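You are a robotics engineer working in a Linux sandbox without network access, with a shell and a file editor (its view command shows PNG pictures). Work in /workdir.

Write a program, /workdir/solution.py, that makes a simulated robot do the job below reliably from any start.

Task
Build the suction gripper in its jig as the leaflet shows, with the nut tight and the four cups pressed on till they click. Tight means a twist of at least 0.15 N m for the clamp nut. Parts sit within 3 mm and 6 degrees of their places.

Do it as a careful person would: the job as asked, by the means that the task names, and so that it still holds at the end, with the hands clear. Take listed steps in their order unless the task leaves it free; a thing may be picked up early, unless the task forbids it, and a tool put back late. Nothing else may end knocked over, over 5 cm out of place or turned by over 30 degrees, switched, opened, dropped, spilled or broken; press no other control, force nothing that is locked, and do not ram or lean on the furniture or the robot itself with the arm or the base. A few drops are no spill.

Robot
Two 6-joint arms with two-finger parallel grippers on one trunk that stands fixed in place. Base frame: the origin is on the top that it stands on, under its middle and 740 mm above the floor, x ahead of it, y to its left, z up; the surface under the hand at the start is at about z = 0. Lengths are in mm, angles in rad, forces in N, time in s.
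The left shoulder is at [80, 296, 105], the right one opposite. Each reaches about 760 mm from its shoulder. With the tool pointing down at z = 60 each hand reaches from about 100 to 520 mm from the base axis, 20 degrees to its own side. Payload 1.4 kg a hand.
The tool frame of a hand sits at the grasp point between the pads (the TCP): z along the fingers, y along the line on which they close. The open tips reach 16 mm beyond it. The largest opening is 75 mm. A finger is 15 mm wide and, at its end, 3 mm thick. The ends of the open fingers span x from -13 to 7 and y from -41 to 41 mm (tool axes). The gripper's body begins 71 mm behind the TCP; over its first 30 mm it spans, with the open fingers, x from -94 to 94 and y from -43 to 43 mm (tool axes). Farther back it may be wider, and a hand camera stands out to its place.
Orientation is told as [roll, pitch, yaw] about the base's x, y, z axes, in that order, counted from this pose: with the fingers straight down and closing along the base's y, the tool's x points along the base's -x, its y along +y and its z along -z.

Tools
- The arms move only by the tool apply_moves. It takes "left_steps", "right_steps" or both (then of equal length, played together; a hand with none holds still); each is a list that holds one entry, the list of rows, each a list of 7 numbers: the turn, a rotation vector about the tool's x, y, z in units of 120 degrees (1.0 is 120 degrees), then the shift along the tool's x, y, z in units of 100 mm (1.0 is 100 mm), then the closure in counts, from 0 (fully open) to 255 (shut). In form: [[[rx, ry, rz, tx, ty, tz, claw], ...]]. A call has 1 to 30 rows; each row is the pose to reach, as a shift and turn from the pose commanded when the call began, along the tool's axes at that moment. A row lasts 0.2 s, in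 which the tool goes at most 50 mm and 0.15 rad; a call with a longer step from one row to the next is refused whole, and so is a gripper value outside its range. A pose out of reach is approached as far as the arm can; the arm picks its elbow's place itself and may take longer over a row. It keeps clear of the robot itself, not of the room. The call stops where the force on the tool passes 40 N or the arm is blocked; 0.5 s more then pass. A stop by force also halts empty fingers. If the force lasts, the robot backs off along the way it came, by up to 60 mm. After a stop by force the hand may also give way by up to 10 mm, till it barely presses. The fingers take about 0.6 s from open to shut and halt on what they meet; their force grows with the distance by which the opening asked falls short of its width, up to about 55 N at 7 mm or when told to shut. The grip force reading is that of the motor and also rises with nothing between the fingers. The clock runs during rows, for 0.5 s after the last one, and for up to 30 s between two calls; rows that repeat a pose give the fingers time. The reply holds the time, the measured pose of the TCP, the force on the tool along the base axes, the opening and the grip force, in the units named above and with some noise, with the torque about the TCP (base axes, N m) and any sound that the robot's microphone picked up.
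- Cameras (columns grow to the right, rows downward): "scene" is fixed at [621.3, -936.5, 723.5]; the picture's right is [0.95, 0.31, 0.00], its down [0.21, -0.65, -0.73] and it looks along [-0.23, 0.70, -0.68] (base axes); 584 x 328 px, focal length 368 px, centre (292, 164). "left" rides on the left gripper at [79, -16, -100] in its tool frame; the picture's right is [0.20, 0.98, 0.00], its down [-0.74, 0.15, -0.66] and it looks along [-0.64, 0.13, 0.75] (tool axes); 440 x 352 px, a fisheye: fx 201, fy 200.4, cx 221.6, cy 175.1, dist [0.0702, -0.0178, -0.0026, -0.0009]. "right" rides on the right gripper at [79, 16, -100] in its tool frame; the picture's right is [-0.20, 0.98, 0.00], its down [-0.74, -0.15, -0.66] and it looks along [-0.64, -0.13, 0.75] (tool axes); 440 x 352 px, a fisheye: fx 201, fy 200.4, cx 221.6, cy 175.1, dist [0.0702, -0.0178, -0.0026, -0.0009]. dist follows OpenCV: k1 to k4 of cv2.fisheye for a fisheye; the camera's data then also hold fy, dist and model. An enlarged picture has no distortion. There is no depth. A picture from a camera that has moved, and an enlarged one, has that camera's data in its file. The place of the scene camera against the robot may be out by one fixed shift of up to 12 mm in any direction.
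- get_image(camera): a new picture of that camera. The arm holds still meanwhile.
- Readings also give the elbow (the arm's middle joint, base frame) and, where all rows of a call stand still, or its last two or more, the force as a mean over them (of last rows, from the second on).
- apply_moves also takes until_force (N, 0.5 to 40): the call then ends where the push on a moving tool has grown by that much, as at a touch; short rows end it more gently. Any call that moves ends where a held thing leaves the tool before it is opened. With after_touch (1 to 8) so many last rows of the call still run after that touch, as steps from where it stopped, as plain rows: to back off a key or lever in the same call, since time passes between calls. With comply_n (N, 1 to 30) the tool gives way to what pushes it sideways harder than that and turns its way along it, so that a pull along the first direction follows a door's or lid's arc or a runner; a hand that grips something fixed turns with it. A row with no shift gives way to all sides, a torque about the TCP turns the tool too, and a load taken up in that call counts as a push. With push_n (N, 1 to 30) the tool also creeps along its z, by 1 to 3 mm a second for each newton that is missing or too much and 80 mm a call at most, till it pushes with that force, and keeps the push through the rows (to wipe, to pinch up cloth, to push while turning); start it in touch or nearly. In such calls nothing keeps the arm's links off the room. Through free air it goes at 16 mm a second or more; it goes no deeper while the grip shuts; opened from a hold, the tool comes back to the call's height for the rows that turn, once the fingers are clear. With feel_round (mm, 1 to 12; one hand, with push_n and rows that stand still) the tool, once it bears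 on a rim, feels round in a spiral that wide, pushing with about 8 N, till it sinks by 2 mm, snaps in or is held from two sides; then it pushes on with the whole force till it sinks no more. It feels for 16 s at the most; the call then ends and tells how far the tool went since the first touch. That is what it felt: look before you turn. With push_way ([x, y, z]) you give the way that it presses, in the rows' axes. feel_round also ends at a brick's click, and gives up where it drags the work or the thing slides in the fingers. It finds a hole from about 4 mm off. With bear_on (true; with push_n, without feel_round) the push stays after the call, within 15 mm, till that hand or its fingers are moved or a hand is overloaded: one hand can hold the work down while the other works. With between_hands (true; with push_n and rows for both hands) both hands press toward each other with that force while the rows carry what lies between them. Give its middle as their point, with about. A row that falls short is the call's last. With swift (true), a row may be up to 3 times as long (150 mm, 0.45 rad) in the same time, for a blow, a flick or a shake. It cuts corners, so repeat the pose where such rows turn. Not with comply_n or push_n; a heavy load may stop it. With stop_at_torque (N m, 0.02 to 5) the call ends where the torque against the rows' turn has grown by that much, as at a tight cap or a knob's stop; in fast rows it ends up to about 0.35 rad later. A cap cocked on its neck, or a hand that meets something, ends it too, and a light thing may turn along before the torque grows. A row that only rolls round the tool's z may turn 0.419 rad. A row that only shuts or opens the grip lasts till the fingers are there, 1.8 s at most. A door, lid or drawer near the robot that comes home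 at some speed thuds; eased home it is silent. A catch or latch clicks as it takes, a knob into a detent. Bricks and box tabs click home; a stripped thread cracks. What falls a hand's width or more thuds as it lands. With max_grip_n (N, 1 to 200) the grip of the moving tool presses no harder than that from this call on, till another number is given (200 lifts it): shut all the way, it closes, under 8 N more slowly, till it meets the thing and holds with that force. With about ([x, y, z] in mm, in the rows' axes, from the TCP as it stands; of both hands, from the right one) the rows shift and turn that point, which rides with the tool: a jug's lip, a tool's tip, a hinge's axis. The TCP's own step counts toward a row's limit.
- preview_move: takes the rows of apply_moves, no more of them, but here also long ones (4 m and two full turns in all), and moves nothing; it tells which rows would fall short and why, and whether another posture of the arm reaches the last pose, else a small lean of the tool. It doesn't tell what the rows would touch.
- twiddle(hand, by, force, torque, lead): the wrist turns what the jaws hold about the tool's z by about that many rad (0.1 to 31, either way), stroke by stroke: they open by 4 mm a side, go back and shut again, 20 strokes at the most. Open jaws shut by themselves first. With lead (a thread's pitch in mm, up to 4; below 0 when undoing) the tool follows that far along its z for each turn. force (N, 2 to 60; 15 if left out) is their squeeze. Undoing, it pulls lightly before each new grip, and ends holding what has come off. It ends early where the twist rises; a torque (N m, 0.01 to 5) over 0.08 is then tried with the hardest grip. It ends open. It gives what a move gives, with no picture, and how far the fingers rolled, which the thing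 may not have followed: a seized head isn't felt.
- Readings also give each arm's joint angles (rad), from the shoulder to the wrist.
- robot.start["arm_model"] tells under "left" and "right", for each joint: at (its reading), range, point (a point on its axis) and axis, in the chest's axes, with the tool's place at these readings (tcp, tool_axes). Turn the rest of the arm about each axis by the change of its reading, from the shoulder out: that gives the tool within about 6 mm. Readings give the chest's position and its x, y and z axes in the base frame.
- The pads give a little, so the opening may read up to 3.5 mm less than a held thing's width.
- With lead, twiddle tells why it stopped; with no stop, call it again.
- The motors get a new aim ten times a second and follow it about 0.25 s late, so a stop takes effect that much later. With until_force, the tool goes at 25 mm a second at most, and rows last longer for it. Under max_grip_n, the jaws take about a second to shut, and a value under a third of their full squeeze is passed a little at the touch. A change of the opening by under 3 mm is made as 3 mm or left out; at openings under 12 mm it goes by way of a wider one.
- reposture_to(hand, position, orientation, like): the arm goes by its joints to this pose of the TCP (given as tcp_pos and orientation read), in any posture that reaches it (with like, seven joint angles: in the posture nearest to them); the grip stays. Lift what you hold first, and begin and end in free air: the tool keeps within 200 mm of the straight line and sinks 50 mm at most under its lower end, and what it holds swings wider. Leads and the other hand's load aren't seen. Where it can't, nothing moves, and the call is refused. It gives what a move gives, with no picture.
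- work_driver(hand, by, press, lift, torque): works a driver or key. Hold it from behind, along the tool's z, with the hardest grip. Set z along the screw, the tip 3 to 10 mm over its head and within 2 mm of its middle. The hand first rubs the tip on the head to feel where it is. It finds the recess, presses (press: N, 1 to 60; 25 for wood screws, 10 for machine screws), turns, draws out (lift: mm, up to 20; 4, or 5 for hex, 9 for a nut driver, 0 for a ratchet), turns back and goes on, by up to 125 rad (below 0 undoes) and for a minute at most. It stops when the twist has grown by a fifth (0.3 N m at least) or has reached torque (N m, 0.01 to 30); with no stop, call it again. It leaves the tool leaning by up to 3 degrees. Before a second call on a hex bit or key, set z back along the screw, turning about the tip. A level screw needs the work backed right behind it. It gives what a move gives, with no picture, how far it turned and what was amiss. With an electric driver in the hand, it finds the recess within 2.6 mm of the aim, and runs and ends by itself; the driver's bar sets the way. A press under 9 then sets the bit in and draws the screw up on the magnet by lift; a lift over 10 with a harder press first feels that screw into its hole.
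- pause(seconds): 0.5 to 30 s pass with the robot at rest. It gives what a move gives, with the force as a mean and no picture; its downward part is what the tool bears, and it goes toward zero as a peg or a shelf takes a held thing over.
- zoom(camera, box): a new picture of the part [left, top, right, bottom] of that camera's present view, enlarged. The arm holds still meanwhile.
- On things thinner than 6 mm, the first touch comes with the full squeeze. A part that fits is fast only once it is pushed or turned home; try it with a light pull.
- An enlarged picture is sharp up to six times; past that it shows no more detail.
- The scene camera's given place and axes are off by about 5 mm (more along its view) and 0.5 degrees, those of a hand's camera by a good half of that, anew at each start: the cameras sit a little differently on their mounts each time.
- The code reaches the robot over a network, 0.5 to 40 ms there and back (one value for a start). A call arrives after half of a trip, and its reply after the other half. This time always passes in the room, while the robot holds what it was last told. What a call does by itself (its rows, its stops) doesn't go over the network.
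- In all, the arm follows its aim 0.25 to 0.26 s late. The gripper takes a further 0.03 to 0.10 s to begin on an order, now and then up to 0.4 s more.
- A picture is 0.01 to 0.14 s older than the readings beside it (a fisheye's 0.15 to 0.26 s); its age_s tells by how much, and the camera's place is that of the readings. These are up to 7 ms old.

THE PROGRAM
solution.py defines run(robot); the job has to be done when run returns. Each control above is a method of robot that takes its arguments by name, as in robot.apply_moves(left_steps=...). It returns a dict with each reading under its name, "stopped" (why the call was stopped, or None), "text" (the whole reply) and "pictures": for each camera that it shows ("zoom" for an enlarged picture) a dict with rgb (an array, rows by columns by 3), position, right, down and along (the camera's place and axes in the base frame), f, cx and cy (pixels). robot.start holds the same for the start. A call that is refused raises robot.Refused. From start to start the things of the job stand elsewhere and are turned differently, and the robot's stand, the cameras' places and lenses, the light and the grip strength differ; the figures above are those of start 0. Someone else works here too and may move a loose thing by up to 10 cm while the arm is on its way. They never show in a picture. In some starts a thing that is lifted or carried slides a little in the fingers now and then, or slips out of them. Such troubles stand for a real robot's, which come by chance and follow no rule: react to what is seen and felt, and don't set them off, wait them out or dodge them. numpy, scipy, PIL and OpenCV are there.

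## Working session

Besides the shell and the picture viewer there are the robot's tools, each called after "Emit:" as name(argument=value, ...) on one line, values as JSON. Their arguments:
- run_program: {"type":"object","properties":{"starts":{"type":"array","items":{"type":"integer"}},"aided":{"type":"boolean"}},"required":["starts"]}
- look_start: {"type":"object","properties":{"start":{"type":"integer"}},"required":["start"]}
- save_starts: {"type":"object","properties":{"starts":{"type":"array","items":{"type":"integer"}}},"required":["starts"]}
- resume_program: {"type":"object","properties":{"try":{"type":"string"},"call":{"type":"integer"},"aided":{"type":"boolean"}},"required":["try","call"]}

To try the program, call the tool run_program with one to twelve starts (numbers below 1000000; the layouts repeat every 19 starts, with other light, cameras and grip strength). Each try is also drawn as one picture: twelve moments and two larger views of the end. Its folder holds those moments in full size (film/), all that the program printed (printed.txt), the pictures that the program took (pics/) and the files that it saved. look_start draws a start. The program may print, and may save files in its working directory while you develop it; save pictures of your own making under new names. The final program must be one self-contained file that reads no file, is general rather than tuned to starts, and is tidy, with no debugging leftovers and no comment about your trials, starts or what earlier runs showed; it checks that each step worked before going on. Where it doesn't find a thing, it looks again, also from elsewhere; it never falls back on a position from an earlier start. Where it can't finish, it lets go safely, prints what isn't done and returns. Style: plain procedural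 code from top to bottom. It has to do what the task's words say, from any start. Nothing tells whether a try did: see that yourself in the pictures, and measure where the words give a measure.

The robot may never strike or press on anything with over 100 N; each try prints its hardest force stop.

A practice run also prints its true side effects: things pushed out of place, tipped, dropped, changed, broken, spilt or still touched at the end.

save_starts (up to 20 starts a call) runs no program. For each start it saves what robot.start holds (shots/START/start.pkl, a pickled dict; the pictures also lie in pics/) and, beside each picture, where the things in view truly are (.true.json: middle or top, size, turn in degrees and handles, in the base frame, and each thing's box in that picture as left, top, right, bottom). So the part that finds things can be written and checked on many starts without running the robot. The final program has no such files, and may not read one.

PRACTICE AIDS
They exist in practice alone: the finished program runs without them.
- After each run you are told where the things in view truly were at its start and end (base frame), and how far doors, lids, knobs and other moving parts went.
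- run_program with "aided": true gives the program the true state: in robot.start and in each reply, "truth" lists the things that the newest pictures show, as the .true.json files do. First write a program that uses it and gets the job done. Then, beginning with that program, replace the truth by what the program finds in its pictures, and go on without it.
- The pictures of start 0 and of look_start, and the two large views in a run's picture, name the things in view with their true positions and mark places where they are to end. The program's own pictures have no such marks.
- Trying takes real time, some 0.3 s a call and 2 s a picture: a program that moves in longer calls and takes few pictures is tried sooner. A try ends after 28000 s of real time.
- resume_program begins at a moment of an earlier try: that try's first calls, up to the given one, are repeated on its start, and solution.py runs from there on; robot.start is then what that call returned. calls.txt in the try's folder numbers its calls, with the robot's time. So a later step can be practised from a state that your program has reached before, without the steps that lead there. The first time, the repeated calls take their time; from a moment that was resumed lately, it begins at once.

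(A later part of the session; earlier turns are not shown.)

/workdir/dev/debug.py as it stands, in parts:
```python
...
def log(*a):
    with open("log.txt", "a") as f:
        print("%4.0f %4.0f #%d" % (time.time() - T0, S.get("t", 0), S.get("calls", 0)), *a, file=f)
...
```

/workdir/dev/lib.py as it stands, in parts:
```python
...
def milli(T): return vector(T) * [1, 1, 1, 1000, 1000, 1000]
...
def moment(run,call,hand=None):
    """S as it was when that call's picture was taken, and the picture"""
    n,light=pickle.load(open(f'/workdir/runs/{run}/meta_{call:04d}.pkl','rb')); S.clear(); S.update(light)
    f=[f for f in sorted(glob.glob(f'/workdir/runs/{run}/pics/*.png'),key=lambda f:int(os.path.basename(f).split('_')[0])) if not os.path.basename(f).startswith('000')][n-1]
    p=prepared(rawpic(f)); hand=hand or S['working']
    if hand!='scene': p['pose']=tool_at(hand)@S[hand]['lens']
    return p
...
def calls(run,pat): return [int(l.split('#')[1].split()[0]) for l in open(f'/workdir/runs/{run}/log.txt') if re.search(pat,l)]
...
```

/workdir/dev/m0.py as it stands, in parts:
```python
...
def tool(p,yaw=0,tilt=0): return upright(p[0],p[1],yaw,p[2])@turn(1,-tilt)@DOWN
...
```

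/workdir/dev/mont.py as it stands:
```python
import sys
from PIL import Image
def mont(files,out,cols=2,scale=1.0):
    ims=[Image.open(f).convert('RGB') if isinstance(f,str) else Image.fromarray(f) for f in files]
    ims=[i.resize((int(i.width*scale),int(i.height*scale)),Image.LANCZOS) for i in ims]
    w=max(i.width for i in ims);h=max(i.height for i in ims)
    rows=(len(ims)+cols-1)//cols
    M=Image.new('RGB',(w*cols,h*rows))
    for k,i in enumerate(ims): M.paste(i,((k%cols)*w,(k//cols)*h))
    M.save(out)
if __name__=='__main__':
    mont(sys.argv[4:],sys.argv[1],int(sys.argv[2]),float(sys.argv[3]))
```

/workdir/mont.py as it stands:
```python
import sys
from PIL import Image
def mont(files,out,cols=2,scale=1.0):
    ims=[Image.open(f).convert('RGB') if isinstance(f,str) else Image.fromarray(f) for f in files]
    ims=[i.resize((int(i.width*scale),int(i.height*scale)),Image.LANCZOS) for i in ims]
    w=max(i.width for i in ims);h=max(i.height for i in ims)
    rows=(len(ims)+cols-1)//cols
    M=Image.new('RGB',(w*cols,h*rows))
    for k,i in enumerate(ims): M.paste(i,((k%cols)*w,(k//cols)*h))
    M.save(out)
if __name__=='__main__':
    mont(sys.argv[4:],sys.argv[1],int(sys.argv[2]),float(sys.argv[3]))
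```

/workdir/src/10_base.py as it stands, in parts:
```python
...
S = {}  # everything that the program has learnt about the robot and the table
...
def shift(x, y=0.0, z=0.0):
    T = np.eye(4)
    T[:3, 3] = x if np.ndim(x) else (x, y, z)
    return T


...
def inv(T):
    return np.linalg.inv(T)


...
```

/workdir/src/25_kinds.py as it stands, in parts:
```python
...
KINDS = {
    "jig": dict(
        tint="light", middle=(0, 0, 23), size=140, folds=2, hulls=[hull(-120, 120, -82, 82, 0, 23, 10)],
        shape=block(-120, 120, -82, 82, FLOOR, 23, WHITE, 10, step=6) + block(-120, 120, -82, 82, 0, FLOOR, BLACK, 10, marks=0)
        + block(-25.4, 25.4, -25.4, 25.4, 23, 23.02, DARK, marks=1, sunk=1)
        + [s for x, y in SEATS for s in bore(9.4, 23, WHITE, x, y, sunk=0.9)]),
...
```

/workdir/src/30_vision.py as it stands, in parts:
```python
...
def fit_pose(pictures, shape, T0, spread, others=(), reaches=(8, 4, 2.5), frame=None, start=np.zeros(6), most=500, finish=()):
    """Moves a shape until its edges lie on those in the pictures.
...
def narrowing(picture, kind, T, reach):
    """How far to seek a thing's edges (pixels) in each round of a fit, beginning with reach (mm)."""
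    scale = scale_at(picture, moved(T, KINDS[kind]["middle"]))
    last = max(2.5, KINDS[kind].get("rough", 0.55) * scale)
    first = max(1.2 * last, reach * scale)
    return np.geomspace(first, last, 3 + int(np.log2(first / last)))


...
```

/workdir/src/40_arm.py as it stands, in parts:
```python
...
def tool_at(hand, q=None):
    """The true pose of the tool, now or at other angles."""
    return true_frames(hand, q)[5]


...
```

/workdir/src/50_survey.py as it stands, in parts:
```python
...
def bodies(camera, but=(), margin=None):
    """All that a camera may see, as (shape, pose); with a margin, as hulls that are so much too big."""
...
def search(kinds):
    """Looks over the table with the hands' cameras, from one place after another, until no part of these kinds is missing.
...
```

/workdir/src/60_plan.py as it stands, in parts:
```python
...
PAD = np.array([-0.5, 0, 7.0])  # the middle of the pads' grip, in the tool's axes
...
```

```bash
cd /workdir && cat src/75_fasten.py src/80_job.py dev/t_a.py dev/debug.py dev/lib.py; cat dev/sum.sh /tmp/f.sh
```

```text
# ---------------------------------------------------------- the nut, the cups

PITCH = 1.25


def circle(hand, seat, height, drop=0.0):
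    """Joint angles that take the upright tool clockwise round the nut, as far as the wrist allows."""
    way = seat[:2, 3] - S[hand]["base"][:2]
    turns, hold = np.linspace(-2, 2, 33), GRIPS["nut"]["holds"][0][2]
    tools = np.array([upright(*seat[:2, 3], np.arctan2(way[1], way[0]) - a, seat[2, 3] + hold + height - drop * a / 4)
                      @ DOWN @ shift(-PAD + [1.5, 0, 0]) for a in turns])
    path = angles_for(hand, tools)
    room, _ = clearance(tools, gripper_balls(hand, 45), obstacles(hand, things(state="built") + [S["jig"]]))
    return path[in_range(path, 0.05) & (room > 5)]


def twist_home(hand):
    """Twists the nut with over twice what is asked. Returns whether it stands still under that."""
    arm = S[hand]
    set_gap(hand, 0)
    for _ in range(14):
        q = arm["q"]
        order = q + bearing(hand, PAD, [0, 0, 0], -620)
        send(hand, [*np.linspace(q, order, 3), *[order] * 4])
        log("   twist", (arm["q"] - q) * 1000, arm["torque"], arm["gap"])  # dev
        tight = abs(arm["q"][5] - q[5]) < 0.012 and abs(arm["torque"][2]) > 0.2 and holding(hand)
        if tight or arm["q"][5] > 1.9:
            break
    send(hand, [arm["q"]] * 2)
    return tight


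def tighten(hand, seat):
    """Screws the held nut down, stroke by stroke. Returns whether it is tight."""
    arm, height, snug = S[hand], THREAD, False
    for _ in range(20):
        if snug and twist_home(hand):
            return True
        set_gap(hand, 0, 18)
        if not holding(hand):
            return False
        path, heading, before = circle(hand, seat, height + 0.5, PITCH * 4 / (2 * np.pi)), yaw_of(tool_at(hand)), len(S["heard"])
        follow(hand, np.vstack([arm["q"], path[path[:, 5] > arm["q"][5] + 0.05]]), lead=bearing(hand, PAD, [0, 0, -2]), stop_at_torque=0.2)
        height = max(height - PITCH * ((heading - yaw_of(tool_at(hand)) + 0.3) % (2 * np.pi) - 0.3) / (2 * np.pi), 0)
        snug = "torque grew" in S["heard"][before:] or height == 0
        log("   stroke", round(height, 1), snug, arm["gap"], moved(inv(seat) @ tool_at(hand), PAD), arm["torque"])  # dev
        if not snug or arm["q"][5] > 1.3:
            set_gap(hand, 42)
            path = circle(hand, seat, height + 0.5)[::-1]
            follow(hand, np.vstack([arm["q"], path[path[:, 5] < arm["q"][5]]]))
    return False


def press_home(hand, since):
    """Pushes the held cup down, harder each time. Returns whether it has clicked."""
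    arm = S[hand]
    for push in (19, 26, 32, 36):
        q = arm["q"]
        down = q + lag(q, SHOULDER) + bearing(hand, arm["grip"][:3, 3], [0, 0, -push])
        send(hand, [*np.linspace(q, down, 4)[1:], down, down, *np.linspace(down, q, 3)[1:], q])
        if re.search("snap|click", S["heard"][since:]):
            return True
    return False


# ------------------------------------------------------------------ the job

def seats():
    """Each part's place in the jig, in the leaflet's order; of two like places, the farther one comes first."""
    jig, base = S["front"], S[S["main"]]["base"]
    posts = sorted(SEATS, key=lambda xy: -norm(moved(jig, [*xy, 0]) - base))
    order = [("hub", 0, 0, FLOOR), *[("stem", x, y, FLOOR) for x, y in posts], ("long arm", 0, 0, 32.5), ("short arm", 0, 0, 32.5),
             ("ejector", 0, 0, 48.5), ("nut", 0, 0, 70.5), *[("spring", x, y, 48.5) for x, y in posts], *[("cup", x, y, 72.5) for x, y in posts]]
    return [(kind, jig @ shift(x, y, z)) for kind, x, y, z in order]


def fit_in(hand, seat):
    """Seats the held part, makes it fast if it needs that, and lets go. Returns whether it sits there."""
    arm, thing, since = S[hand], S[hand]["load"], len(S["heard"])
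    seen = insert(hand, seat)
    if seen is None or (thing["kind"] == "nut" and not tighten(hand, seen)) or (thing["kind"] == "cup" and not press_home(hand, since)):
        return False
    let_go(hand, "built", nearest_twin(thing["kind"], seat, seen))
    if not inspect(hand, thing): log("INSPECT FAILED")  # dev
    return True


def unload(hand):
    """Frees a hand after a step that failed: it sets its part down, or strikes it off if that has been dropped."""
    arm, thing = S[hand], S[hand]["load"]
    log("UNLOAD", thing["kind"], arm["gap"])  # dev
    checkpoint("unload")  # dev
    rise(hand, max(110 - tool_at(hand)[2, 3], GRIPS[thing["kind"]]["entry"] + 15))
    for place in resting_places(thing, 6)[0]:
        if not holding(hand) or put(hand, place):
            break
    if arm["load"] and not holding(hand):
        thing["pose"], arm["load"] = tool_at(hand), None
        forget(thing)
        set_gap(hand, 75)
        if S.get("strict"): raise Stop  # dev


def bring(kind, seat):
    """Brings one part to its seat. Returns whether it is there."""
    for _ in range(10):
        if not things(kind, "loose"):
            search([kind])
        loose = sorted(things(kind, "loose"), key=lambda thing: norm(thing["pose"][:2, 3] - S[S["main"]]["base"][:2]))
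        thing, step = next(((thing, step) for thing in loose for step in [plan(thing, seat)] if step), (None, None))
        if step is None:
            return False
        hand, grasp, place = step
        if not pick(hand, thing, grasp):
            thing["failures"].append(hand)
            continue
        checkpoint("held " + kind)  # dev
        if place is not None:
            put(hand, place)
        elif fit_in(hand, seat):
            return True
        if S[hand]["load"]:
            unload(hand)
    return False
def run(robot):
    begin(Counted(robot))
    S["strict"] = 1
    print(survey(), missing())
    try:
        for n, (kind, seat) in enumerate(seats()):
            checkpoint("before %d %s" % (n, kind))
            if not bring(kind, seat):
                print("failed", n, kind); break
        else: print("ALL DONE")
    except Stop: print("stopped", n, kind)
    checkpoint("end")
    for hand in HANDS:
        if not S[hand]["load"]: travel(hand, S[hand]["rest"], 75)
    S["robot"].get_image(camera="scene")


np.set_printoptions(precision=2, suppress=True, linewidth=250)
import time, pickle
T0 = time.time()
def log(*a):
    with open("log.txt", "a") as f:
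        print("%4.0f %4.0f #%d" % (time.time() - T0, S.get("t", 0), S.get("calls", 0)), *a, file=f)
def show(name, p, drawn, others=()):
    im = (255 * (np.clip(p["rgb"], 0, 255) / 255.) ** 0.65).astype(np.uint8)
    for i, (sh, T) in enumerate(drawn):
        pts, n, ch = outline(p, sh, T, list(others) + [b for j, b in enumerate(drawn) if j != i], 400, True)
        if not len(pts): continue
        uv = pixels(p, moved(T, pts)); off, st = matches(p, uv, n, None, 2.5)
        for u, o, s in zip(uv, off, st):
            cv2.circle(im, tuple((u * 16).round().astype(int)), 13, (0, 255, 0) if abs(o) < 1.2 and s > 1.8 else (255, 0, 255), -1, cv2.LINE_AA, 4)
    cv2.putText(im, "#%d %s" % (S.get("calls", 0), name), (4, 14), 0, .5, (255, 255, 0))
    cv2.imwrite("v%04d_%s.jpg" % (S.get("calls", 0), name.replace(" ", "_")), im[..., ::-1])
def data(*a):
    with open("data.pkl", "ab") as f: pickle.dump((S.get("calls", 0),) + a, f)
def milli(T): return vector(T) * [1, 1, 1, 1000, 1000, 1000]
def resume(robot, file):
    S.update(pickle.load(open(file, "rb"))); S["robot"] = Counted(robot)
def checkpoint(name):
    pickle.dump({k: v for k, v in S.items() if k != "robot"}, open("state_%04d.pkl" % S.get("calls", 0), "wb"))
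    log("checkpoint", name)
class Counted:
    def __init__(self, robot): self.robot = robot; self.start = robot.start; self.Refused = robot.Refused
    def __getattr__(self, name):
        def call(**k):
            r = getattr(self.robot, name)(**k)
            S["calls"] = S.get("calls", 0) + 1
            if r.get("truth"): S["truth"] = r["truth"]
            if name in ("zoom", "get_image"):
                self.n = self.__dict__.get("n", 0) + 1
                light = {k: ({a: b for a, b in v.items() if a != "fisheye"} if k in HANDS else v) for k, v in S.items() if k not in ("robot", "scene", "heard")}
                pickle.dump((self.n, light), open("meta_%04d.pkl" % S["calls"], "wb"))
            return r
        return call
class Stop(Exception): pass
import glob,pickle,json,sys,os,time
for _f in sorted(glob.glob('/workdir/src/*.py')): exec(compile(open(_f).read(),_f,'exec'))
def log(*a): print(*a)
def show(*a): pass
def data(*a): pass
def milli(T): return vector(T) * [1, 1, 1, 1000, 1000, 1000]
from PIL import Image
sys.path.insert(0,'/workdir/dev')
from mont import mont
np.set_printoptions(precision=2,suppress=True,linewidth=200)
for _h,_y in (('left',300),('right',-300)): S.setdefault(_h,{})['base']=np.array([60,_y,105.])
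def loadpic(f):
    p=json.load(open(f[:-4]+'.json')); p['rgb']=np.array(Image.open(f).convert('RGB')); return prepared(p)
def gam(im): return (255*(im/255.)**0.65).astype(np.uint8)
def overlay(p,bodies,others=(),k=2):
    im=cv2.resize(gam(p['rgb']),None,fx=k,fy=k,interpolation=cv2.INTER_CUBIC)
    for i,(sh,T) in enumerate(bodies):
        pts,n,ch=outline(p,sh,T,list(others)+[b for j,b in enumerate(bodies) if j!=i],2000,True)
        if not len(pts): continue
        uv=pixels(p,moved(T,pts)); off,st=matches(p,uv,n,None,2.5)
        for u,o,s in zip(uv,off,st):
            cv2.circle(im,tuple((((u+.5)*k-.5)*16).round().astype(int)),20,(0,255,0) if abs(o)<1.2 and s>1.8 else (255,0,255),-1,cv2.LINE_AA,4)
    return im
def readT(r,h):
    T=np.eye(4); T[:3,:3]=Rotation.from_euler('xyz',r[h+'_orientation']).as_matrix()
    return shift(r[h+'_tcp_pos'])@T@DOWN
def cost(views,reach=3):
    tot=0;n=0
    for p,sh,T,others in views:
        pts,nr,ch=outline(p,sh,T,others,2000)
        if not len(pts): continue
        off,st=matches(p,pixels(p,moved(T,pts)),nr,ch,reach)
        tot+=np.sum(np.where(st>1.5,1-np.exp(-(off/(reach/2.5))**2),1)); n+=len(pts)
    return tot/n
def descend(f,x,steps,rounds=6,shrink=.6):
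    x=np.array(x,float); steps=np.array(steps,float)*np.ones(len(x)); best=f(x)
    for r in range(rounds):
        for i in range(len(x)):
            if not steps[i]: continue
            for s in (1,-1):
                moved_=False
                while True:
                    y=x.copy(); y[i]+=s*steps[i]; c=f(y)
                    if c<best: best,x,moved_=c,y,True
                    else: break
                if moved_: break
        steps*=shrink
    return x,best
def rawpic(f):
    p=json.load(open(f[:-4]+'.json')); p['rgb']=np.array(Image.open(f).convert('RGB')); return p
class Replay:
    """gives back the pictures of a run from call n on"""
    def __init__(m,run,n): m.files=[f for f in sorted(glob.glob(f'/workdir/runs/{run}/pics/*.png')) if int(os.path.basename(f).split('_')[0])>=n]
    def get_image(m,camera): return dict(pictures={camera:rawpic(m.files.pop(0))})
    def zoom(m,**k): return dict(pictures=dict(zoom=rawpic(m.files.pop(0))))
def state(run,n=None):
    f=sorted(glob.glob(f'/workdir/runs/{run}/state_*.pkl'))[-1] if n is None else f'/workdir/runs/{run}/state_{n:04d}.pkl'
    S.clear(); S.update(pickle.load(open(f,'rb')))
def moment(run,call,hand=None):
    """S as it was when that call's picture was taken, and the picture"""
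    n,light=pickle.load(open(f'/workdir/runs/{run}/meta_{call:04d}.pkl','rb')); S.clear(); S.update(light)
    f=[f for f in sorted(glob.glob(f'/workdir/runs/{run}/pics/*.png'),key=lambda f:int(os.path.basename(f).split('_')[0])) if not os.path.basename(f).startswith('000')][n-1]
    p=prepared(rawpic(f)); hand=hand or S['working']
    if hand!='scene': p['pose']=tool_at(hand)@S[hand]['lens']
    return p
def records(run,kind=None):
    f=open(f'/workdir/runs/{run}/data.pkl','rb'); R=[]
    try:
        while True: R.append(pickle.load(f))
    except EOFError: return [r for r in R if kind in (None,r[1])]
from scipy.spatial import cKDTree
def pts_of(sh): E=np.vstack([s['edges'] for s in sh]); return E[:,:3]-E[:,12:]*[0,0,1]
def fit_dims(make,x0,sd,views,reaches=(6,5,4,3,3,2.5)):
    """views: [picture, T, hiding, spread]; refines T in place, returns params"""
    x=np.array(x0,float); sd=np.ones(len(x))*sd; x0=x.copy()
    for reach in reaches:
        sh=make(*x); E=pts_of(sh); tree=cKDTree(E)
        dE=[]
        for i in range(len(x)):
            y=x.copy(); y[i]+=1e-5; dE.append((pts_of(make(*y))-E)/1e-5)
        H=np.diag(1/sd**2); g=(x-x0)/sd**2; tot=[]
        for v in views:
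            p,T,hid,spread=v
            T=v[1]=fit_pose([p],sh,T,spread,hid,(),finish=(reach,))[0]
            pts,n,_=outline(p,sh,T,hid,faint=True); uv=pixels(p,moved(T,pts)); off,st=matches(p,uv,n,None,reach); idx=tree.query(pts)[1]
            Jx=np.array([np.sum((pixels(p,moved(T,pts+0.01*d[idx]))-uv)*n,1)/0.01 for d in dE])
            Jp=np.array([np.sum((pixels(p,moved(T@motion(e),pts))-uv)*n,1)/e.sum() for e in np.diag([.01]*3+[1e-4]*3)])
            w=np.clip((st-1)/3,0,1)/(1+(off/(0.35*reach))**2)**2
            A=np.linalg.inv((Jp*w)@Jp.T+np.diag(1/np.square(spread))); B=(Jx*w)@Jp.T
            H+=(Jx*w)@Jx.T-B@A@B.T; g+=(Jx*w)@-off-B@A@((Jp*w)@-off); tot.append(((abs(off)<1.2)&(st>1.8)).mean())
        x=x-np.linalg.solve(H,g)
    print('dims',x.round(2).tolist(),'+-',np.sqrt(np.diag(np.linalg.inv(H))).round(2).tolist(),'share',np.round(tot,2))
    return x
def loose_view(run,call):
    p=moment(run,call); hand=S['working']; axis=rays_through(p,np.array(p['size'])/2.)
    th=min(things(state='loose'),key=lambda t:-unit(middle_of(t)-p['pose'][:3,3])@axis); kind=th['kind']
    hiding=bodies(hand,but=[th])
    T=on_table(settle_on_table(p,kind,slide(p,open_view(p,hiding),kind,th['pose'],15)[1],hiding,3,1)[0]); px=scale_at(p,T[:3,3])
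    T=fit_pose([p],KINDS[kind]['shape'],T,[4,4,4,.004,.004,.05],hiding,(1.5*px,),shift(moved(T,KINDS[kind]['middle'])),finish=np.geomspace(1.2*px,2.5,4))[0]
    return kind,[p,T,hiding,[3,3,3,.002,.002,.02]]
def held_view(run,call):
    p=moment(run,call); hand=S['working']; arm=S[hand]; tool=tool_at(hand); kind=arm['load']['kind']; hiding=bodies(hand,but=[arm['load']])
    T=fit_pose([p],KINDS[kind]['shape'],tool@arm['grip'],[5,1,5,.015,.04,.02],hiding,(),tool@shift(PAD),finish=(12,8,5,3,2.5))[0]
    return kind,[p,T,hiding,[3,3,3,.02,.02,.02]]
def calls(run,pat): return [int(l.split('#')[1].split()[0]) for l in open(f'/workdir/runs/{run}/log.txt') if re.search(pat,l)]
def sheet(ims,cols=3,size=440):
    ims=[cv2.resize(i,(size,size),interpolation=cv2.INTER_AREA) for i in ims]; ims+=[ims[0]*0]*(-len(ims)%cols)
    cv2.imwrite('/tmp/m.png',np.vstack([np.hstack(ims[i:i+cols]) for i in range(0,len(ims),cols)])[...,::-1])
#!/bin/bash
# sum.sh run [n]: notable lines of every start of a run
for d in /workdir/runs/$1_*; do echo "== $(basename $d) $(tail -1 $d/log.txt | awk '{print $1"s real",$2"s"}') $(tail -1 $d/printed.txt | cut -c1-100)"
grep -h "INSPECT\|UNLOAD\|FORGET\|HEARD\|RESYNC\|no way\|NOT HELD\|anchor\|to \[\|LOST\|SLID" $d/log.txt | grep -v "heard: snap\|torque grew" | sed 's/  */ /g; s/^ //' | cut -d' ' -f3- | cut -c1-140 | uniq -f1 | head -${2:-8}; done
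f () 
{ 
    awk -v a=$2 -v b=$3 '{n=substr($3,2)+0} n>=a&&n<=b' runs/037_start$1/log.txt | grep -v "checkpoint\|relocate\| loose \| jig \|stock" | sed 's/  */ /g; s/\[ /[/g; s/^ //' | cut -d' ' -f3- | cut -c1-${4:-150}
}
g () 
{ 
    awk -v a=$2 -v b=$3 '{n=substr($3,2)+0} n>=a&&n<=b' runs/037_start$1/log.txt | grep "$4" | sed 's/  */ /g; s/\[ /[/g; s/^ //' | cut -d' ' -f3- | cut -c1-${5:-110}
}
```

```bash
cd /workdir && source /tmp/f.sh && g 43 70 135 "closed\|loose\|in hand\|sunk\|wiggled\|UNLOAD\|put" | head -30; ls runs/037_start43/v00[7-9]*; python3 dev/mont.py /tmp/m.png 3 0.7 runs/037_start43/v0090_aim_hub.jpg runs/037_start41/v0294_aim_nut.jpg $(ls runs/037_start40/v*aim_spring.jpg | head -1)
```

```text
#86 closed 13.2 [0.13 -0.9 0.9 10.32 -0.37 -1.16] [0.26 -0. 0.99 -0.11 -0.43 -0.53]
#90 loose 0.32 [0.54 -0.02 -0.28 2.05 27.03 8.82]
#90 in hand 0.28 [-0.07 -0.07 -0.11 0.1 0.49 -0.21] 474
#96 loose 0.29 [0.53 -0.04 -0.59 -0.16 12.8 5.27]
#96 in hand 0.27 [-0.06 -0.06 -0.09 -0.02 0.65 -0.1 ] 474
#99 loose 0.33 [0.6 -0.06 -0.4 -0.67 23.24 9.32]
#99 in hand 0.31 [-0.05 -0.08 -0.12 -0.23 0.53 0. ] 474
#100 sunk [0.99 -0.82 16.26 -3.1 -8.22 -2.68] [-2.2 -0.2 4.6]
#100 checkpoint sunk hub
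#101 wiggled [0.74 -1.09 16.25 -2.74 -6.39 -4.62] [-2.2 -1.4 4. ]
#102 wiggled [0.66 -1.23 16.26 -4.53 -5.81 -2.22] [-1.6 -0.4 4.9]
#103 wiggled [0.49 -1.28 16.22 -4.39 -4.23 -2.28] [-1.3 -0.8 4.1]
#105 loose 0.33 [0.85 -0.06 -0.01 1.05 -0.49 6.28]
#105 in hand 0.29 [0.14 -0.07 0.05 0.2 0.23 -0.11] 474
#107 loose 0.27 [0.13 -0.13 0.25 -0.28 25.33 4.78]
#107 in hand 0.3 [-0.04 -0.08 -0.1 0.14 0.58 -0.12] 474
#108 sunk [1.39 -1.26 16.37 -3.24 -4.54 1.79] [-3.2 -1.5 4.4]
#108 checkpoint sunk hub
#109 wiggled [1.14 -1.47 16.36 -2.95 -3.48 1.9 ] [-2.3 -1.2 3.7]
#110 wiggled [1.25 -1.55 16.38 -4.46 -2.94 1.62] [-3.2 -0.7 3.7]
#111 wiggled [1.25 -1.41 16.38 -4.46 -2.9 2.56] [-2.2 -0.7 4.1]
#113 loose 0.29 [0.68 -0.11 0.19 -0.75 20.05 6.53]
#113 in hand 0.3 [0. -0.07 -0.06 0.23 0.48 -0.21] 474
#118 loose 0.32 [0.43 -0.11 -0.21 -0.65 24.96 4.42]
#118 in hand 0.32 [0.05 -0.07 -0.04 -0.03 0.53 -0.16] 474
#121 loose 0.33 [0.85 -0.05 -0.32 -1.92 -8.5 6.65]
#121 in hand 0.31 [0.06 -0.07 0.01 0.07 0.08 -0.09] 474
#124 loose 0.31 [1.25 0.06 -0.46 2.76 3.07 5.31]
#124 in hand 0.31 [0. -0.06 -0.08 0.12 0.46 -0.22] 474
#125 sunk [1.27 -1.27 16.31 -6.45 -11.01 0.98] [-1.9 0.5 4.4]
runs/037_start43/v0082_hub.jpg
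runs/037_start43/v0082_measure_hub.jpg
runs/037_start43/v0090_aim_hub.jpg
runs/037_start43/v0096_aim_hub.jpg
runs/037_start43/v0099_aim_hub.jpg
```

View /tmp/m.png

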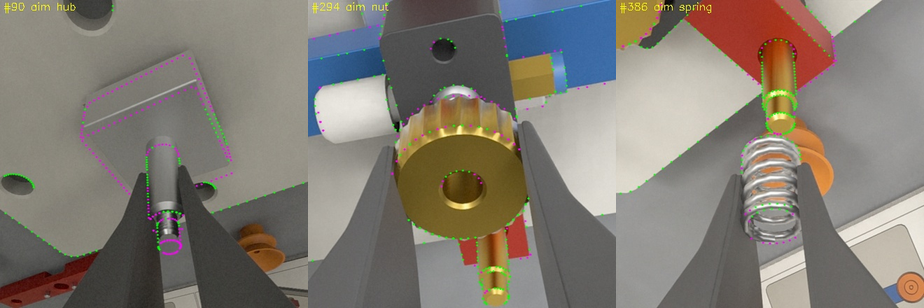

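```bash
cd /workdir && cat > /tmp/s1.py <<'E'
exec(open('/workdir/dev/lib.py').read())
for run,cs in (('037_start43',[90,96]),('037_start41',[294]),('037_start40',calls('037_start40','in hand')[-14:-8])):
  for c in cs:
    p=moment(run,c); hand=S['working']; arm=S[hand]; tool=tool_at(hand); kind=arm['load']['kind']; hiding=bodies(hand,but=[arm['load']])
    known,pad,shape=tool@arm['taken'],tool@shift(PAD),KINDS[kind]['shape']
    out=[]
    t=time.time()
    for d in np.arange(-2,9,1.):
        K=shift(0,0,-d)@known
        T,sh,n,_=fit_pose([p],shape,K,[0.25,0.15,0.25,.002,.003,.003],hiding,[],pad,finish=narrowing(p,kind,known,1.0))
        out.append((sh,d,T))
    sh,d,T=max(out,key=lambda o:o[0])
    T2,sh2,_,_=fit_pose([p],shape,T,[4,1,4,.015,.04,.02],hiding,[],pad,finish=narrowing(p,kind,known,1.3))
    print(run,c,kind,np.array([o[0] for o in out]),d,round(sh2,2),milli(inv(pad)@T2@inv(known)@pad),'grav',-tool[2,:3],round(time.time()-t,1))
E
python3 /tmp/s1.py
```

```text
037_start43 90 hub [0.28 0.27 0.27 0.37 0.33 0.37 0.53 0.56 0.49 0.44 0.37] 5.0 0.7 [ 0.68 -0.27  5.63 -0.54 25.75 16.31] grav [0.19 0.   0.98] 1.2
037_start43 96 hub [0.28 0.29 0.3  0.3  0.39 0.38 0.6  0.66 0.54 0.45 0.37] 5.0 0.79 [ 0.48 -0.34  5.88  0.79 26.13 15.09] grav [0.22 0.   0.97] 1.1
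037_start41 294 nut [0.54 0.84 0.87 0.85 0.33 0.36 0.26 0.17 0.25 0.28 0.18] 0.0 0.92 [ -0.96   0.05   0.94   3.35 -13.31   0.69] grav [-0.01  0.    1.  ] 1.1
037_start40 588 cup [0.45 0.84 0.8  0.48 0.28 0.19 0.17 0.15 0.18 0.09 0.11] -1.0 0.86 [-0.1   0.09 -0.53  6.47  4.79 -4.89] grav [ 0.23 -0.    0.97] 1.9
037_start40 590 cup [0.48 0.84 0.78 0.41 0.34 0.15 0.14 0.12 0.16 0.09 0.14] -1.0 0.85 [-0.14  0.06 -0.46  7.83  2.4  -5.67] grav [0.22 0.   0.98] 1.7
037_start40 613 cup [0.24 0.27 0.51 0.78 0.47 0.46 0.4  0.37 0.17 0.13 0.09] 1.0 0.76 [ 0.04 -0.26  0.9   1.48  8.83  0.72] grav [ 0.01 -0.    1.  ] 1.3
037_start40 617 cup [0.2  0.64 0.8  0.54 0.52 0.31 0.27 0.25 0.26 0.25 0.19] 0.0 0.8 [ 0.14  0.01 -0.21 -0.87 10.05  2.62] grav [0.01 0.   1.  ] 1.2
037_start40 621 cup [0.23 0.5  0.82 0.55 0.49 0.3  0.26 0.1  0.12 0.11 0.16] 0.0 0.8 [ 0.12  0.01 -0.2  -1.14 10.06  1.81] grav [ 0.02 -0.    1.  ] 1.1
037_start40 645 cup [0.15 0.34 0.43 0.55 0.24 0.21 0.23 0.21 0.18 0.12 0.15] 1.0 0.56 [ 0.1  -0.12  0.95  1.34 -4.98 -3.36] grav [0.4  0.   0.92] 1.5
```

```bash
cd /workdir && source /tmp/f.sh && g 41 280 330 "measure\|closed\|loose\|in hand\|jig\|sunk\|wiggled\|UNLOAD\|put\|hover" 130| grep -v checkp | head -32; echo; grep -n "UNLOAD" runs/037_start4[01]/log.txt
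```

```text
#283 jig 0.84 230 [-0.38 -0.46 -0.43 0.13 1.51 -1.29] [0.05 0.08 0.16]
#286 measure nut 0.81 [0.05 0.85 2.25] z 2.37
#290 closed 27.2 [0.21 0.18 0.77 -1.1 4.91 -1.23] [0.05 -0. 0.79 -0. 3.85 -1.21]
#294 loose 0.93 [-1.03 0.01 1.05 3.31 -13.8 0.42]
#294 in hand 0.87 [-0.13 0.05 -0.04 0.06 0.2 0.01] 904
#294 jig 0.78 186 [0.4 -0.34 -0.88 -0.5 1.03 -0.22] [0.08 0.03 0.14]
#296 loose 0.89 [-0.97 0.06 1. 3.12 -10.88 -0.24]
#296 in hand 0.86 [-0.1 0.04 -0.02 0.02 0.1 -0.02] 906
#296 jig 0.77 184 [0.02 0.03 -0.99 -0.94 2.44 2. ] [0.08 0.03 0.14]
#296 hover [0. -0.63 14.12 -21.67 -11.23 0.24] [0.7 -0.1 0.3]
#297 sunk [-0.67 1.46 9.74 1.19 0.08 -0.41] [-3.8 -0.7 2.9]
#298 wiggled [-0.59 1.23 9.68 0.77 -0.93 -1.36] [-3.4 -0.5 3.5]
#300 loose 0.9 [-0.85 0.14 0.93 1.73 -7.47 0.33]
#300 in hand 0.86 [-0.1 0.04 0.02 -0.01 0.18 -0.02] 906
#300 jig 0.8 198 [-0.16 -0.39 -1.18 -0.33 4.49 0.96] [0.1 0.03 0.14]
#303 loose 0.9 [-0.93 0.05 1.07 4.28 -8.81 -0.52]
#303 in hand 0.85 [-0.07 0.05 0.01 0.02 0.14 -0.04] 906
#303 jig 0.79 190 [0.35 0.34 -1.13 -2.01 3.59 2.51] [0.09 0.03 0.14]
#305 loose 0.89 [-1.12 -0.02 1.32 4.1 -10.99 0.49]
#305 in hand 0.84 [-0.11 0.04 0.01 0.03 0.18 -0.03] 906
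#305 jig 0.79 187 [0.26 0.4 -1.22 -0.99 3.83 2.48] [0.09 0.03 0.14]
#305 hover [0.4 -1.64 13.17 -17.72 -9.87 -0.02] [1. -0.4 -0.4]
#306 sunk [0.27 -1.63 11.21 -3.8 -1.28 0.05] [-3.6 -1.2 3.9]
#307 wiggled [0.29 -1.73 11.2 -4.16 -0.21 0.11] [-2.8 -1.3 2.7]
#309 loose 0.89 [-1.27 -0.02 1.5 3.68 -8.61 0.01]
#309 in hand 0.87 [-0.08 0.05 0.03 -0.02 0.24 -0.04] 906
#309 jig 0.78 190 [0.07 -0.16 -1.2 -1.17 3.8 2.16] [0.09 0.03 0.13]
#311 loose 0.87 [-0.91 0.07 0.97 4.96 -5.88 0.39]
#311 in hand 0.84 [-0.1 0.04 -0. 0.03 0.14 -0.02] 906
#311 jig 0.81 182 [0.51 0.19 -1.07 -0.96 4.29 1.23] [0.09 0.03 0.16]
#311 hover [0.59 1.15 13.66 -19.73 -12.59 2.09] [-0.4 -0.6 -1.6]
#312 sunk [0.11 1.59 9.96 -3.41 -0.15 2.29] [-4.2 -2.1 2.4]

runs/037_start40/log.txt:514:1069 1006 #490 UNLOAD spring 14.5
runs/037_start40/log.txt:730:1408 1347 #690 UNLOAD cup 38.0
runs/037_start41/log.txt:416: 634  640 #348 UNLOAD nut 27.0
```

```bash
cd /workdir && source /tmp/f.sh && g 41 348 400 "measure\|closed\|loose\|in hand\|jig\|sunk\|wiggled\|UNLOAD\|put\|hover" 130| grep -v checkp | head -14; echo; for s in 40 42 43 52; do grep -A14 "measure nut" runs/037_start$s/log.txt | grep "measure\|closed\|loose\|jig\|sunk \[" | sed 's/  */ /g' | cut -d' ' -f4- | cut -c1-100 | head -6; echo; done; python3 dev/mont.py /tmp/m.png 3 0.8 runs/037_start41/v0286_measure_nut.jpg runs/037_start41/v0296_aim_nut.jpg $(ls runs/037_start41/v03[5-9]*_aim_nut.jpg | head -1)
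```

```text
#348 wiggled [-0.96 1.95 10.17 -0.73 2.14 -2.1 ] [-3.9 -1.4 2.6]
#348 UNLOAD nut 27.0
#352 put [-1.69 -1.31 2.38 -4.01 3.13 4.67]
#358 measure nut 0.84 [0.07 -0.48 -1.02] z -0.97
#362 closed 27.2 [-0.49 0.3 3.11 5.15 -4.42 -1.63] [-0.16 -0. 3.24 0.01 -4.57 -3.49]
#366 loose 0.89 [1.16 0.01 -2.04 -0.05 -9.42 1.61]
#366 in hand 0.89 [1.16 0.01 -2.04 -0.05 -9.42 1.61] 925
#366 jig 0.85 207 [-0.37 0.65 -0.9 0.73 2.12 2.33] [0.08 0.03 0.14]
#370 loose 0.91 [-0.21 -0.11 0.48 5.87 -1.6 0.48]
#370 in hand 0.89 [0.05 -0.01 0.05 0.15 -0.02 0. ] 903
#370 jig 0.86 195 [-0.28 0.29 -1. -0.72 2.22 2.09] [0.08 0.03 0.14]
#370 hover [0.53 0.13 13.88 -17.76 -12.24 0.83] [-1.1 -0.4 -1.4]
#371 sunk [0.07 0.22 8.69 0.91 -0.72 1.03] [-3.1 -2.1 2.4]
#372 wiggled [0.14 -0.06 8.58 0.65 -0.86 0.99] [-1.5 -1.3 4.9]

#274 measure nut 0.89 [-0.83 0.43 0.93] z 1.7
#278 closed 29.0 [ 0.54 0.79 1.53 -3.67 0.26 -1.72] [ 0.71 -0.02 1.65 -2.04 0.25 -2.91]
#288 measure nut 0.86 [ 0.01 -0.08 0.17] z 0.23
#292 closed 29.0 [ 0.57 0.06 -0.33 -0.38 2.34 4.41] [ 0.49 0. -0.22 0. 2.11 2.72]
#296 loose 0.87 [ -1.97 0.11 -0.58 -3.63 -13.13 0.28]
#296 jig 0.82 212 [ 0.62 1.45 -1.2 -1.35 2.54 -1.35] [0.08 0.06 0.15]

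#275 measure nut 0.86 [-0.33 0.31 1.45] z 1.59
#279 closed 27.2 [ 0.36 -0.29 -0.55 0.45 2.59 0.41] [ 1.08 -0. -0.63 -0. 0.76 -1.6 ]
#283 loose 0.85 [-0.32 -0.12 1.45 -1.47 -2.55 -1.6 ]
#283 jig 0.81 206 [-0.26 0.16 -0.82 -0.73 0.93 1.77] [0.07 0.06 0.15]
#285 loose 0.88 [-0.08 -0.08 1.16 -3.35 0.84 -1.29]
#285 jig 0.81 201 [ 0.54 0.71 -1.16 -1.55 1.28 -2.11] [0.07 0.06 0.14]

#409 measure nut 0.92 [0.12 0.59 1.89] z 2.23
#413 closed 27.2 [-0.27 0.88 -0.82 -1.56 1.11 2.87] [ 0.01 0. -0.82 -0. -0.07 1. ]
#417 loose 0.72 [-1.34 -0.25 3.47 -2.33 51.12 -0.14]
#417 jig 0.76 195 [ 0.54 -0.12 -0.58 0.41 -0.67 3.37] [0.07 0.06 0.14]
#421 loose 0.87 [ 0.66 -0.11 -0.79 -0.15 19.82 -0.05]
#421 jig 0.82 203 [ 0.99 -0.43 -0.55 1.1 -1.07 6.21] [0.08 0.07 0.15]

#285 measure nut 0.9 [-0.19 0.1 0.45] z 1.17
#289 closed 27.3 [-0.74 0.64 0.63 -1.64 -3.04 1.84] [-0.41 -0. 0.74 0. -1.52 -0.17]
#293 loose 0.87 [ 0.03 -0.3 -0.69 0.56 -11.37 -2.07]
#293 jig 0.82 208 [ 0.31 -0.14 -0.17 -1.09 1.36 -1.27] [0.08 0.06 0.15]
#299 loose 0.88 [ 0.1 -0.28 -0.71 1.34 -10.16 -1.22]
#299 jig 0.81 205 [ 0.21 0.12 -0.68 -1.14 1.85 -0.54] [0.08 0.06 0.13]
```

View /tmp/m.png

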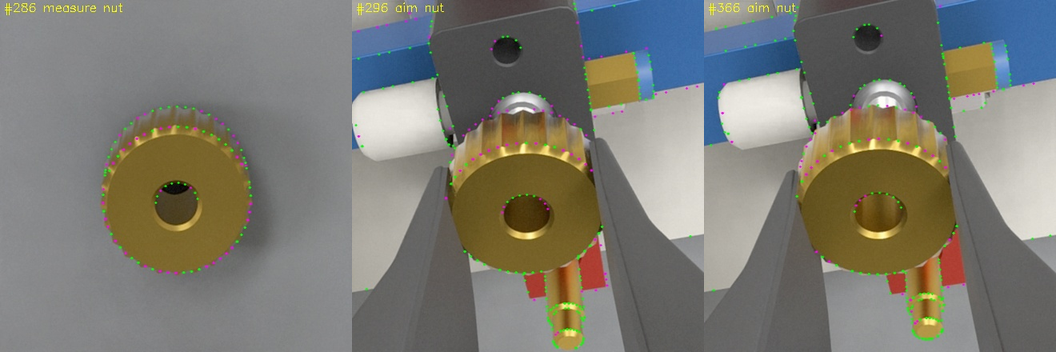

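```bash
cd /workdir && cat > /tmp/s2.py <<'E'
import re,glob,numpy as np,collections
np.set_printoptions(precision=2,suppress=True,linewidth=200)
Z=collections.defaultdict(list); L=collections.defaultdict(list); J=collections.defaultdict(list); D=collections.defaultdict(list)
for f in glob.glob('/workdir/runs/03[57]_*/log.txt'):
    kind=None; first=False
    for l in open(f):
        m=re.search(r'measure (\D+) ([\d.]+) .* z (\S+)',l)
        if m: kind=m[1]; Z[kind].append(float(m[3])); first=True; z=float(m[3])
        m=re.search(r'loose ([\d.]+) \[(.*)\]',l)
        if m and first: L[kind].append([float(m[1]),z]+list(map(float,m[2].split()))); first=False
        m=re.search(r'   jig ([\d.]+) \d+ \[(.*?)\]',l)
        if m: J[kind].append(list(map(float,m[2].split()))[2])
for k in Z:
    a=np.array(L[k]); print('%-10s'%k,len(Z[k]),'z %.2f +- %.2f'%(np.mean(Z[k]),np.std(Z[k])),'| loose med',np.median(a,0)[[0,2,3,4,6]],'mad',1.5*np.median(abs(a-np.median(a,0)),0)[[2,4,6]],'corr z/zz %.2f'%np.corrcoef(a[:,1],a[:,4])[0,1],'| jig z %.2f +- %.2f'%(np.mean(J[k]),np.std(J[k])))
E
python3 /tmp/s2.py
```

```text
hub        12 z 0.38 +- 0.74 | loose med [ 0.78 -0.33 -0.18 -0.23  4.81] mad [0.9  0.24 3.83] corr z/zz 0.13 | jig z 0.26 +- 0.35
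stem       41 z 0.72 +- 0.90 | loose med [ 0.82 -0.3  -0.17  0.15  4.42] mad [0.37 0.46 3.73] corr z/zz 0.08 | jig z -0.23 +- 0.41
long arm   11 z -0.64 +- 0.51 | loose med [ 0.89 -0.29 -0.13  0.43 -6.98] mad [0.65 0.33 5.15] corr z/zz 0.19 | jig z -0.42 +- 0.36
short arm  12 z -0.97 +- 1.09 | loose med [ 0.89 -0.34 -0.15  0.62 -3.2 ] mad [1.09 0.56 1.78] corr z/zz 0.60 | jig z -0.61 +- 0.25
ejector    11 z 0.59 +- 1.31 | loose med [ 0.83 -1.31 -0.21  0.17 -1.76] mad [0.32 0.6  3.73] corr z/zz 0.81 | jig z -0.55 +- 0.27
nut        11 z 1.50 +- 1.16 | loose med [ 0.86 -0.15  0.01 -0.64 -8.29] mad [1.88 1.38 5.95] corr z/zz 0.74 | jig z -0.99 +- 0.29
spring     20 z -0.14 +- 0.09 | loose med [ 0.72 -0.87 -0.16  1.15 -3.92] mad [ 0.86  0.47 12.91] corr z/zz 0.23 | jig z -0.21 +- 0.45
cup        16 z 1.02 +- 0.67 | loose med [ 0.69 -0.54 -0.27 -0.07  4.93] mad [0.95 0.44 6.97] corr z/zz -0.29 | jig z -0.29 +- 0.30
```

```bash
cd /workdir && source /tmp/f.sh && g 40 425 500 "plan\|measure\|closed\|loose\|in hand\|sunk\|wiggled\|UNLOAD\|put\|hover\|down" 110| grep -v checkp | head -24;  ls runs/037_start40/v04[2-5]*
```

```text
#425 loose 0.65 [-0.73 -0. 0.87 -1.17 -2.9 0.58]
#425 in hand 0.62 [-0.03 0.04 0.02 -0.03 -0.07 -0.04] 847
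#428 loose 0.6 [-1.09 0.02 1.15 -0.18 -9.14 0.22]
#428 in hand 0.69 [-0.04 0.02 -0.02 -0.03 -0.03 -0.01] 848
#428 hover [-0.68 -0.03 37.52 -0.16 15.5 2.33] [0.5 -0.9 1.5]
#429 sunk [-0.14 -0.07 29.14 1.47 -8.81 1.9 ] [-4.2 -0.4 -0.5]
#430 wiggled [0.16 0.27 28.14 3.38 -12.42 1.5 ] [-5.7 -1.1 2.2]
#431 down [-5.25 -0.2 26.85 -7.23 60.15 1.25] [-0.8 -0.6 14.8]
#432 wiggled [-3.54 1.31 22.72 1.24 43.52 0.25] [-2.8 -0.3 1.2]
#433 wiggled [-2.52 1.95 18.85 6.97 31.52 -1.02] [-1. 0.1 3. ]
#434 wiggled [-3.06 2.18 14.18 12.73 22.33 -1.32] [0. -0.4 1.6]
#436 loose 0.75 [-0.69 -0.19 0.86 2.04 -4.88 -0.36]
#436 in hand 0.69 [-0. 0.01 0.02 0.01 -0.1 -0.02] 775
#441 loose 0.68 [-1.26 0.19 1.52 -0.81 -2.61 0.18]
#441 in hand 0.64 [-0.06 0.03 -0.02 -0.04 -0.12 -0.01] 877
#441 hover [1.03 -0.28 36.18 0.17 10.17 -0.57] [1.1 -0.3 1.1]
#442 sunk [1.6 -0.54 28.69 1.86 -11.05 -0.02] [-4.1 0.1 -1.5]
#443 down [-2.71 -1.16 26.86 -3.85 47. -1.11] [1.5 0.3 16.1]
#444 wiggled [0.32 -0.35 27.69 -0.33 35.97 -2. ] [-3.7 -0.5 5. ]
#445 wiggled [0.63 -0.55 27.7 0.82 34.89 -0.51] [-4.4 -1.3 4.4]
#446 wiggled [-1.43 1.27 24.43 11.12 32.89 0.53] [-1.2 -0.3 1.4]
#448 loose 0.67 [-1. -0.02 1.19 -1.74 -7.53 0.62]
#448 in hand 0.7 [-0.01 0.03 0.02 -0.03 -0.08 -0.03] 792
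#450 loose 0.65 [-0.31 0.02 0.37 1.76 -1.6 -0.43]
runs/037_start40/v0420_aim_spring.jpg
runs/037_start40/v0425_aim_spring.jpg
runs/037_start40/v0428_aim_spring.jpg
runs/037_start40/v0436_aim_spring.jpg
runs/037_start40/v0441_aim_spring.jpg
runs/037_start40/v0448_aim_spring.jpg
runs/037_start40/v0450_aim_spring.jpg
runs/037_start40/v0453_aim_spring.jpg
runs/037_start40/v0457_aim_spring.jpg
```

```bash
cd /workdir && python3 dev/mont.py /tmp/m.png 3 0.9 runs/037_start40/v0428_aim_spring.jpg runs/037_start40/v0441_aim_spring.jpg runs/037_start40/v0457_aim_spring.jpg; for s in 40 42 43 52 45; do echo == $s; awk '/plan spring/{p=1} /plan cup/{p=0} p' runs/037_start$s/log.txt | grep "plan\|sunk \[\|wiggled\|down\|inspect" | sed 's/  */ /g; s/\[ /[/g' | awk '{ if ($4=="plan") printf("\n  tilt %s:",$(NF-2)); else if ($4=="inspect") printf(" OK%s",$6); else printf(" %s%s,%s,%s", substr($4,1,1), $5,$6,$7)}' | cut -c1-330; echo; done
```

```text
== 40

  tilt 12: s[-0.22,0.07,29.75 w[0.09,-1.25,24.37 d[0.5,0.18,-1.4 OK0.98
  tilt 12: s[-0.09,-0.08,28.97 d[-3.45,-0.07,27.33 w[-1.86,0.57,28.15 w[-2.24,1.32,24.78 w[-1.97,3.34,20.64 s[-0.14,-0.07,29.14 w[0.16,0.27,28.14 d[-5.25,-0.2,26.85 w[-3.54,1.31,22.72 w[-2.52,1.95,18.85 w[-3.06,2.18,14.18 s[1.6,-0.54,28.69 d[-2.71,-1.16,26.86 w[0.32,-0.35,27.69 w[0.63,-0.55,27.7 w[-1.43,1.27,24.43 s[0.05,1.76,29
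  tilt 12: s[-0.17,0.42,29.75 w[-0.07,0.44,29.18 w[-0.57,0.75,29.09 w[-2.07,3.1,24.55 d[-2.77,0.44,-3. OK0.93
  tilt 12: s[0.74,-0.37,28.17 d[-0.22,-0.98,-0.37 OK0.85
  tilt 24: s[-0.24,-0.92,28.68 d[-0.88,0.31,-0.88 OK0.73

== 42

  tilt 12:
  tilt 12:
  tilt 35: s[-1.22,0.41,27.51 d[-2.94,0.07,0.03 OK0.81
  tilt 24:
  tilt 12:
  tilt 12:
  tilt 24: s[-0.25,0.45,30.7 w[-0.29,0.48,30.27 w[-0.73,-0.59,26.68 d[1.08,-3.83,0.15 OK0.69
  tilt 12:
  tilt 12:
  tilt 12:
  tilt 12:
  tilt 12:
  tilt 12:
  tilt 12:
  tilt 12:
  tilt 12:
  tilt 12:

== 43

  tilt 0: s[0.71,-0.64,26.95 d[-0.03,0.2,-1.95 OK0.91
  tilt 12: s[0.21,-0.08,27.42 d[-1.46,0.18,-1.9 OK0.78
  tilt 12: s[0.58,0.15,26.71 d[-1.23,0.1,-1.64 OK0.94
  tilt 12: s[0.67,0.07,30.04 w[0.75,0.02,26.7 d[1.4,1.92,-1.47 OK0.73

== 52

  tilt 0:
  tilt 12: s[0.69,-0.42,29.27 w[2.53,0.89,24.08 d[0.27,0.38,-1.03 OK0.95
  tilt 12: s[-0.01,0.38,29.62 w[0.1,0.84,24.4 d[-1.07,-1.61,-2.42 OK0.81
  tilt 24: s[0.36,-0.46,30.47 w[0.27,-0.81,30.08 w[-0.19,0.51,30.24 w[2.31,-0.65,27.77 d[-1.91,3.07,0.85 OK0.79
  tilt 0:
  tilt 0: s[-1.26,-0.81,29.72 w[-0.36,-0.02,27.16 d[1.17,0.36,-2.16 OK0.95

== 45

  tilt 0:
  tilt 12:
  tilt 12:
  tilt 12:
  tilt 12:
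  tilt 12:
  tilt 12:
  tilt 12:
```

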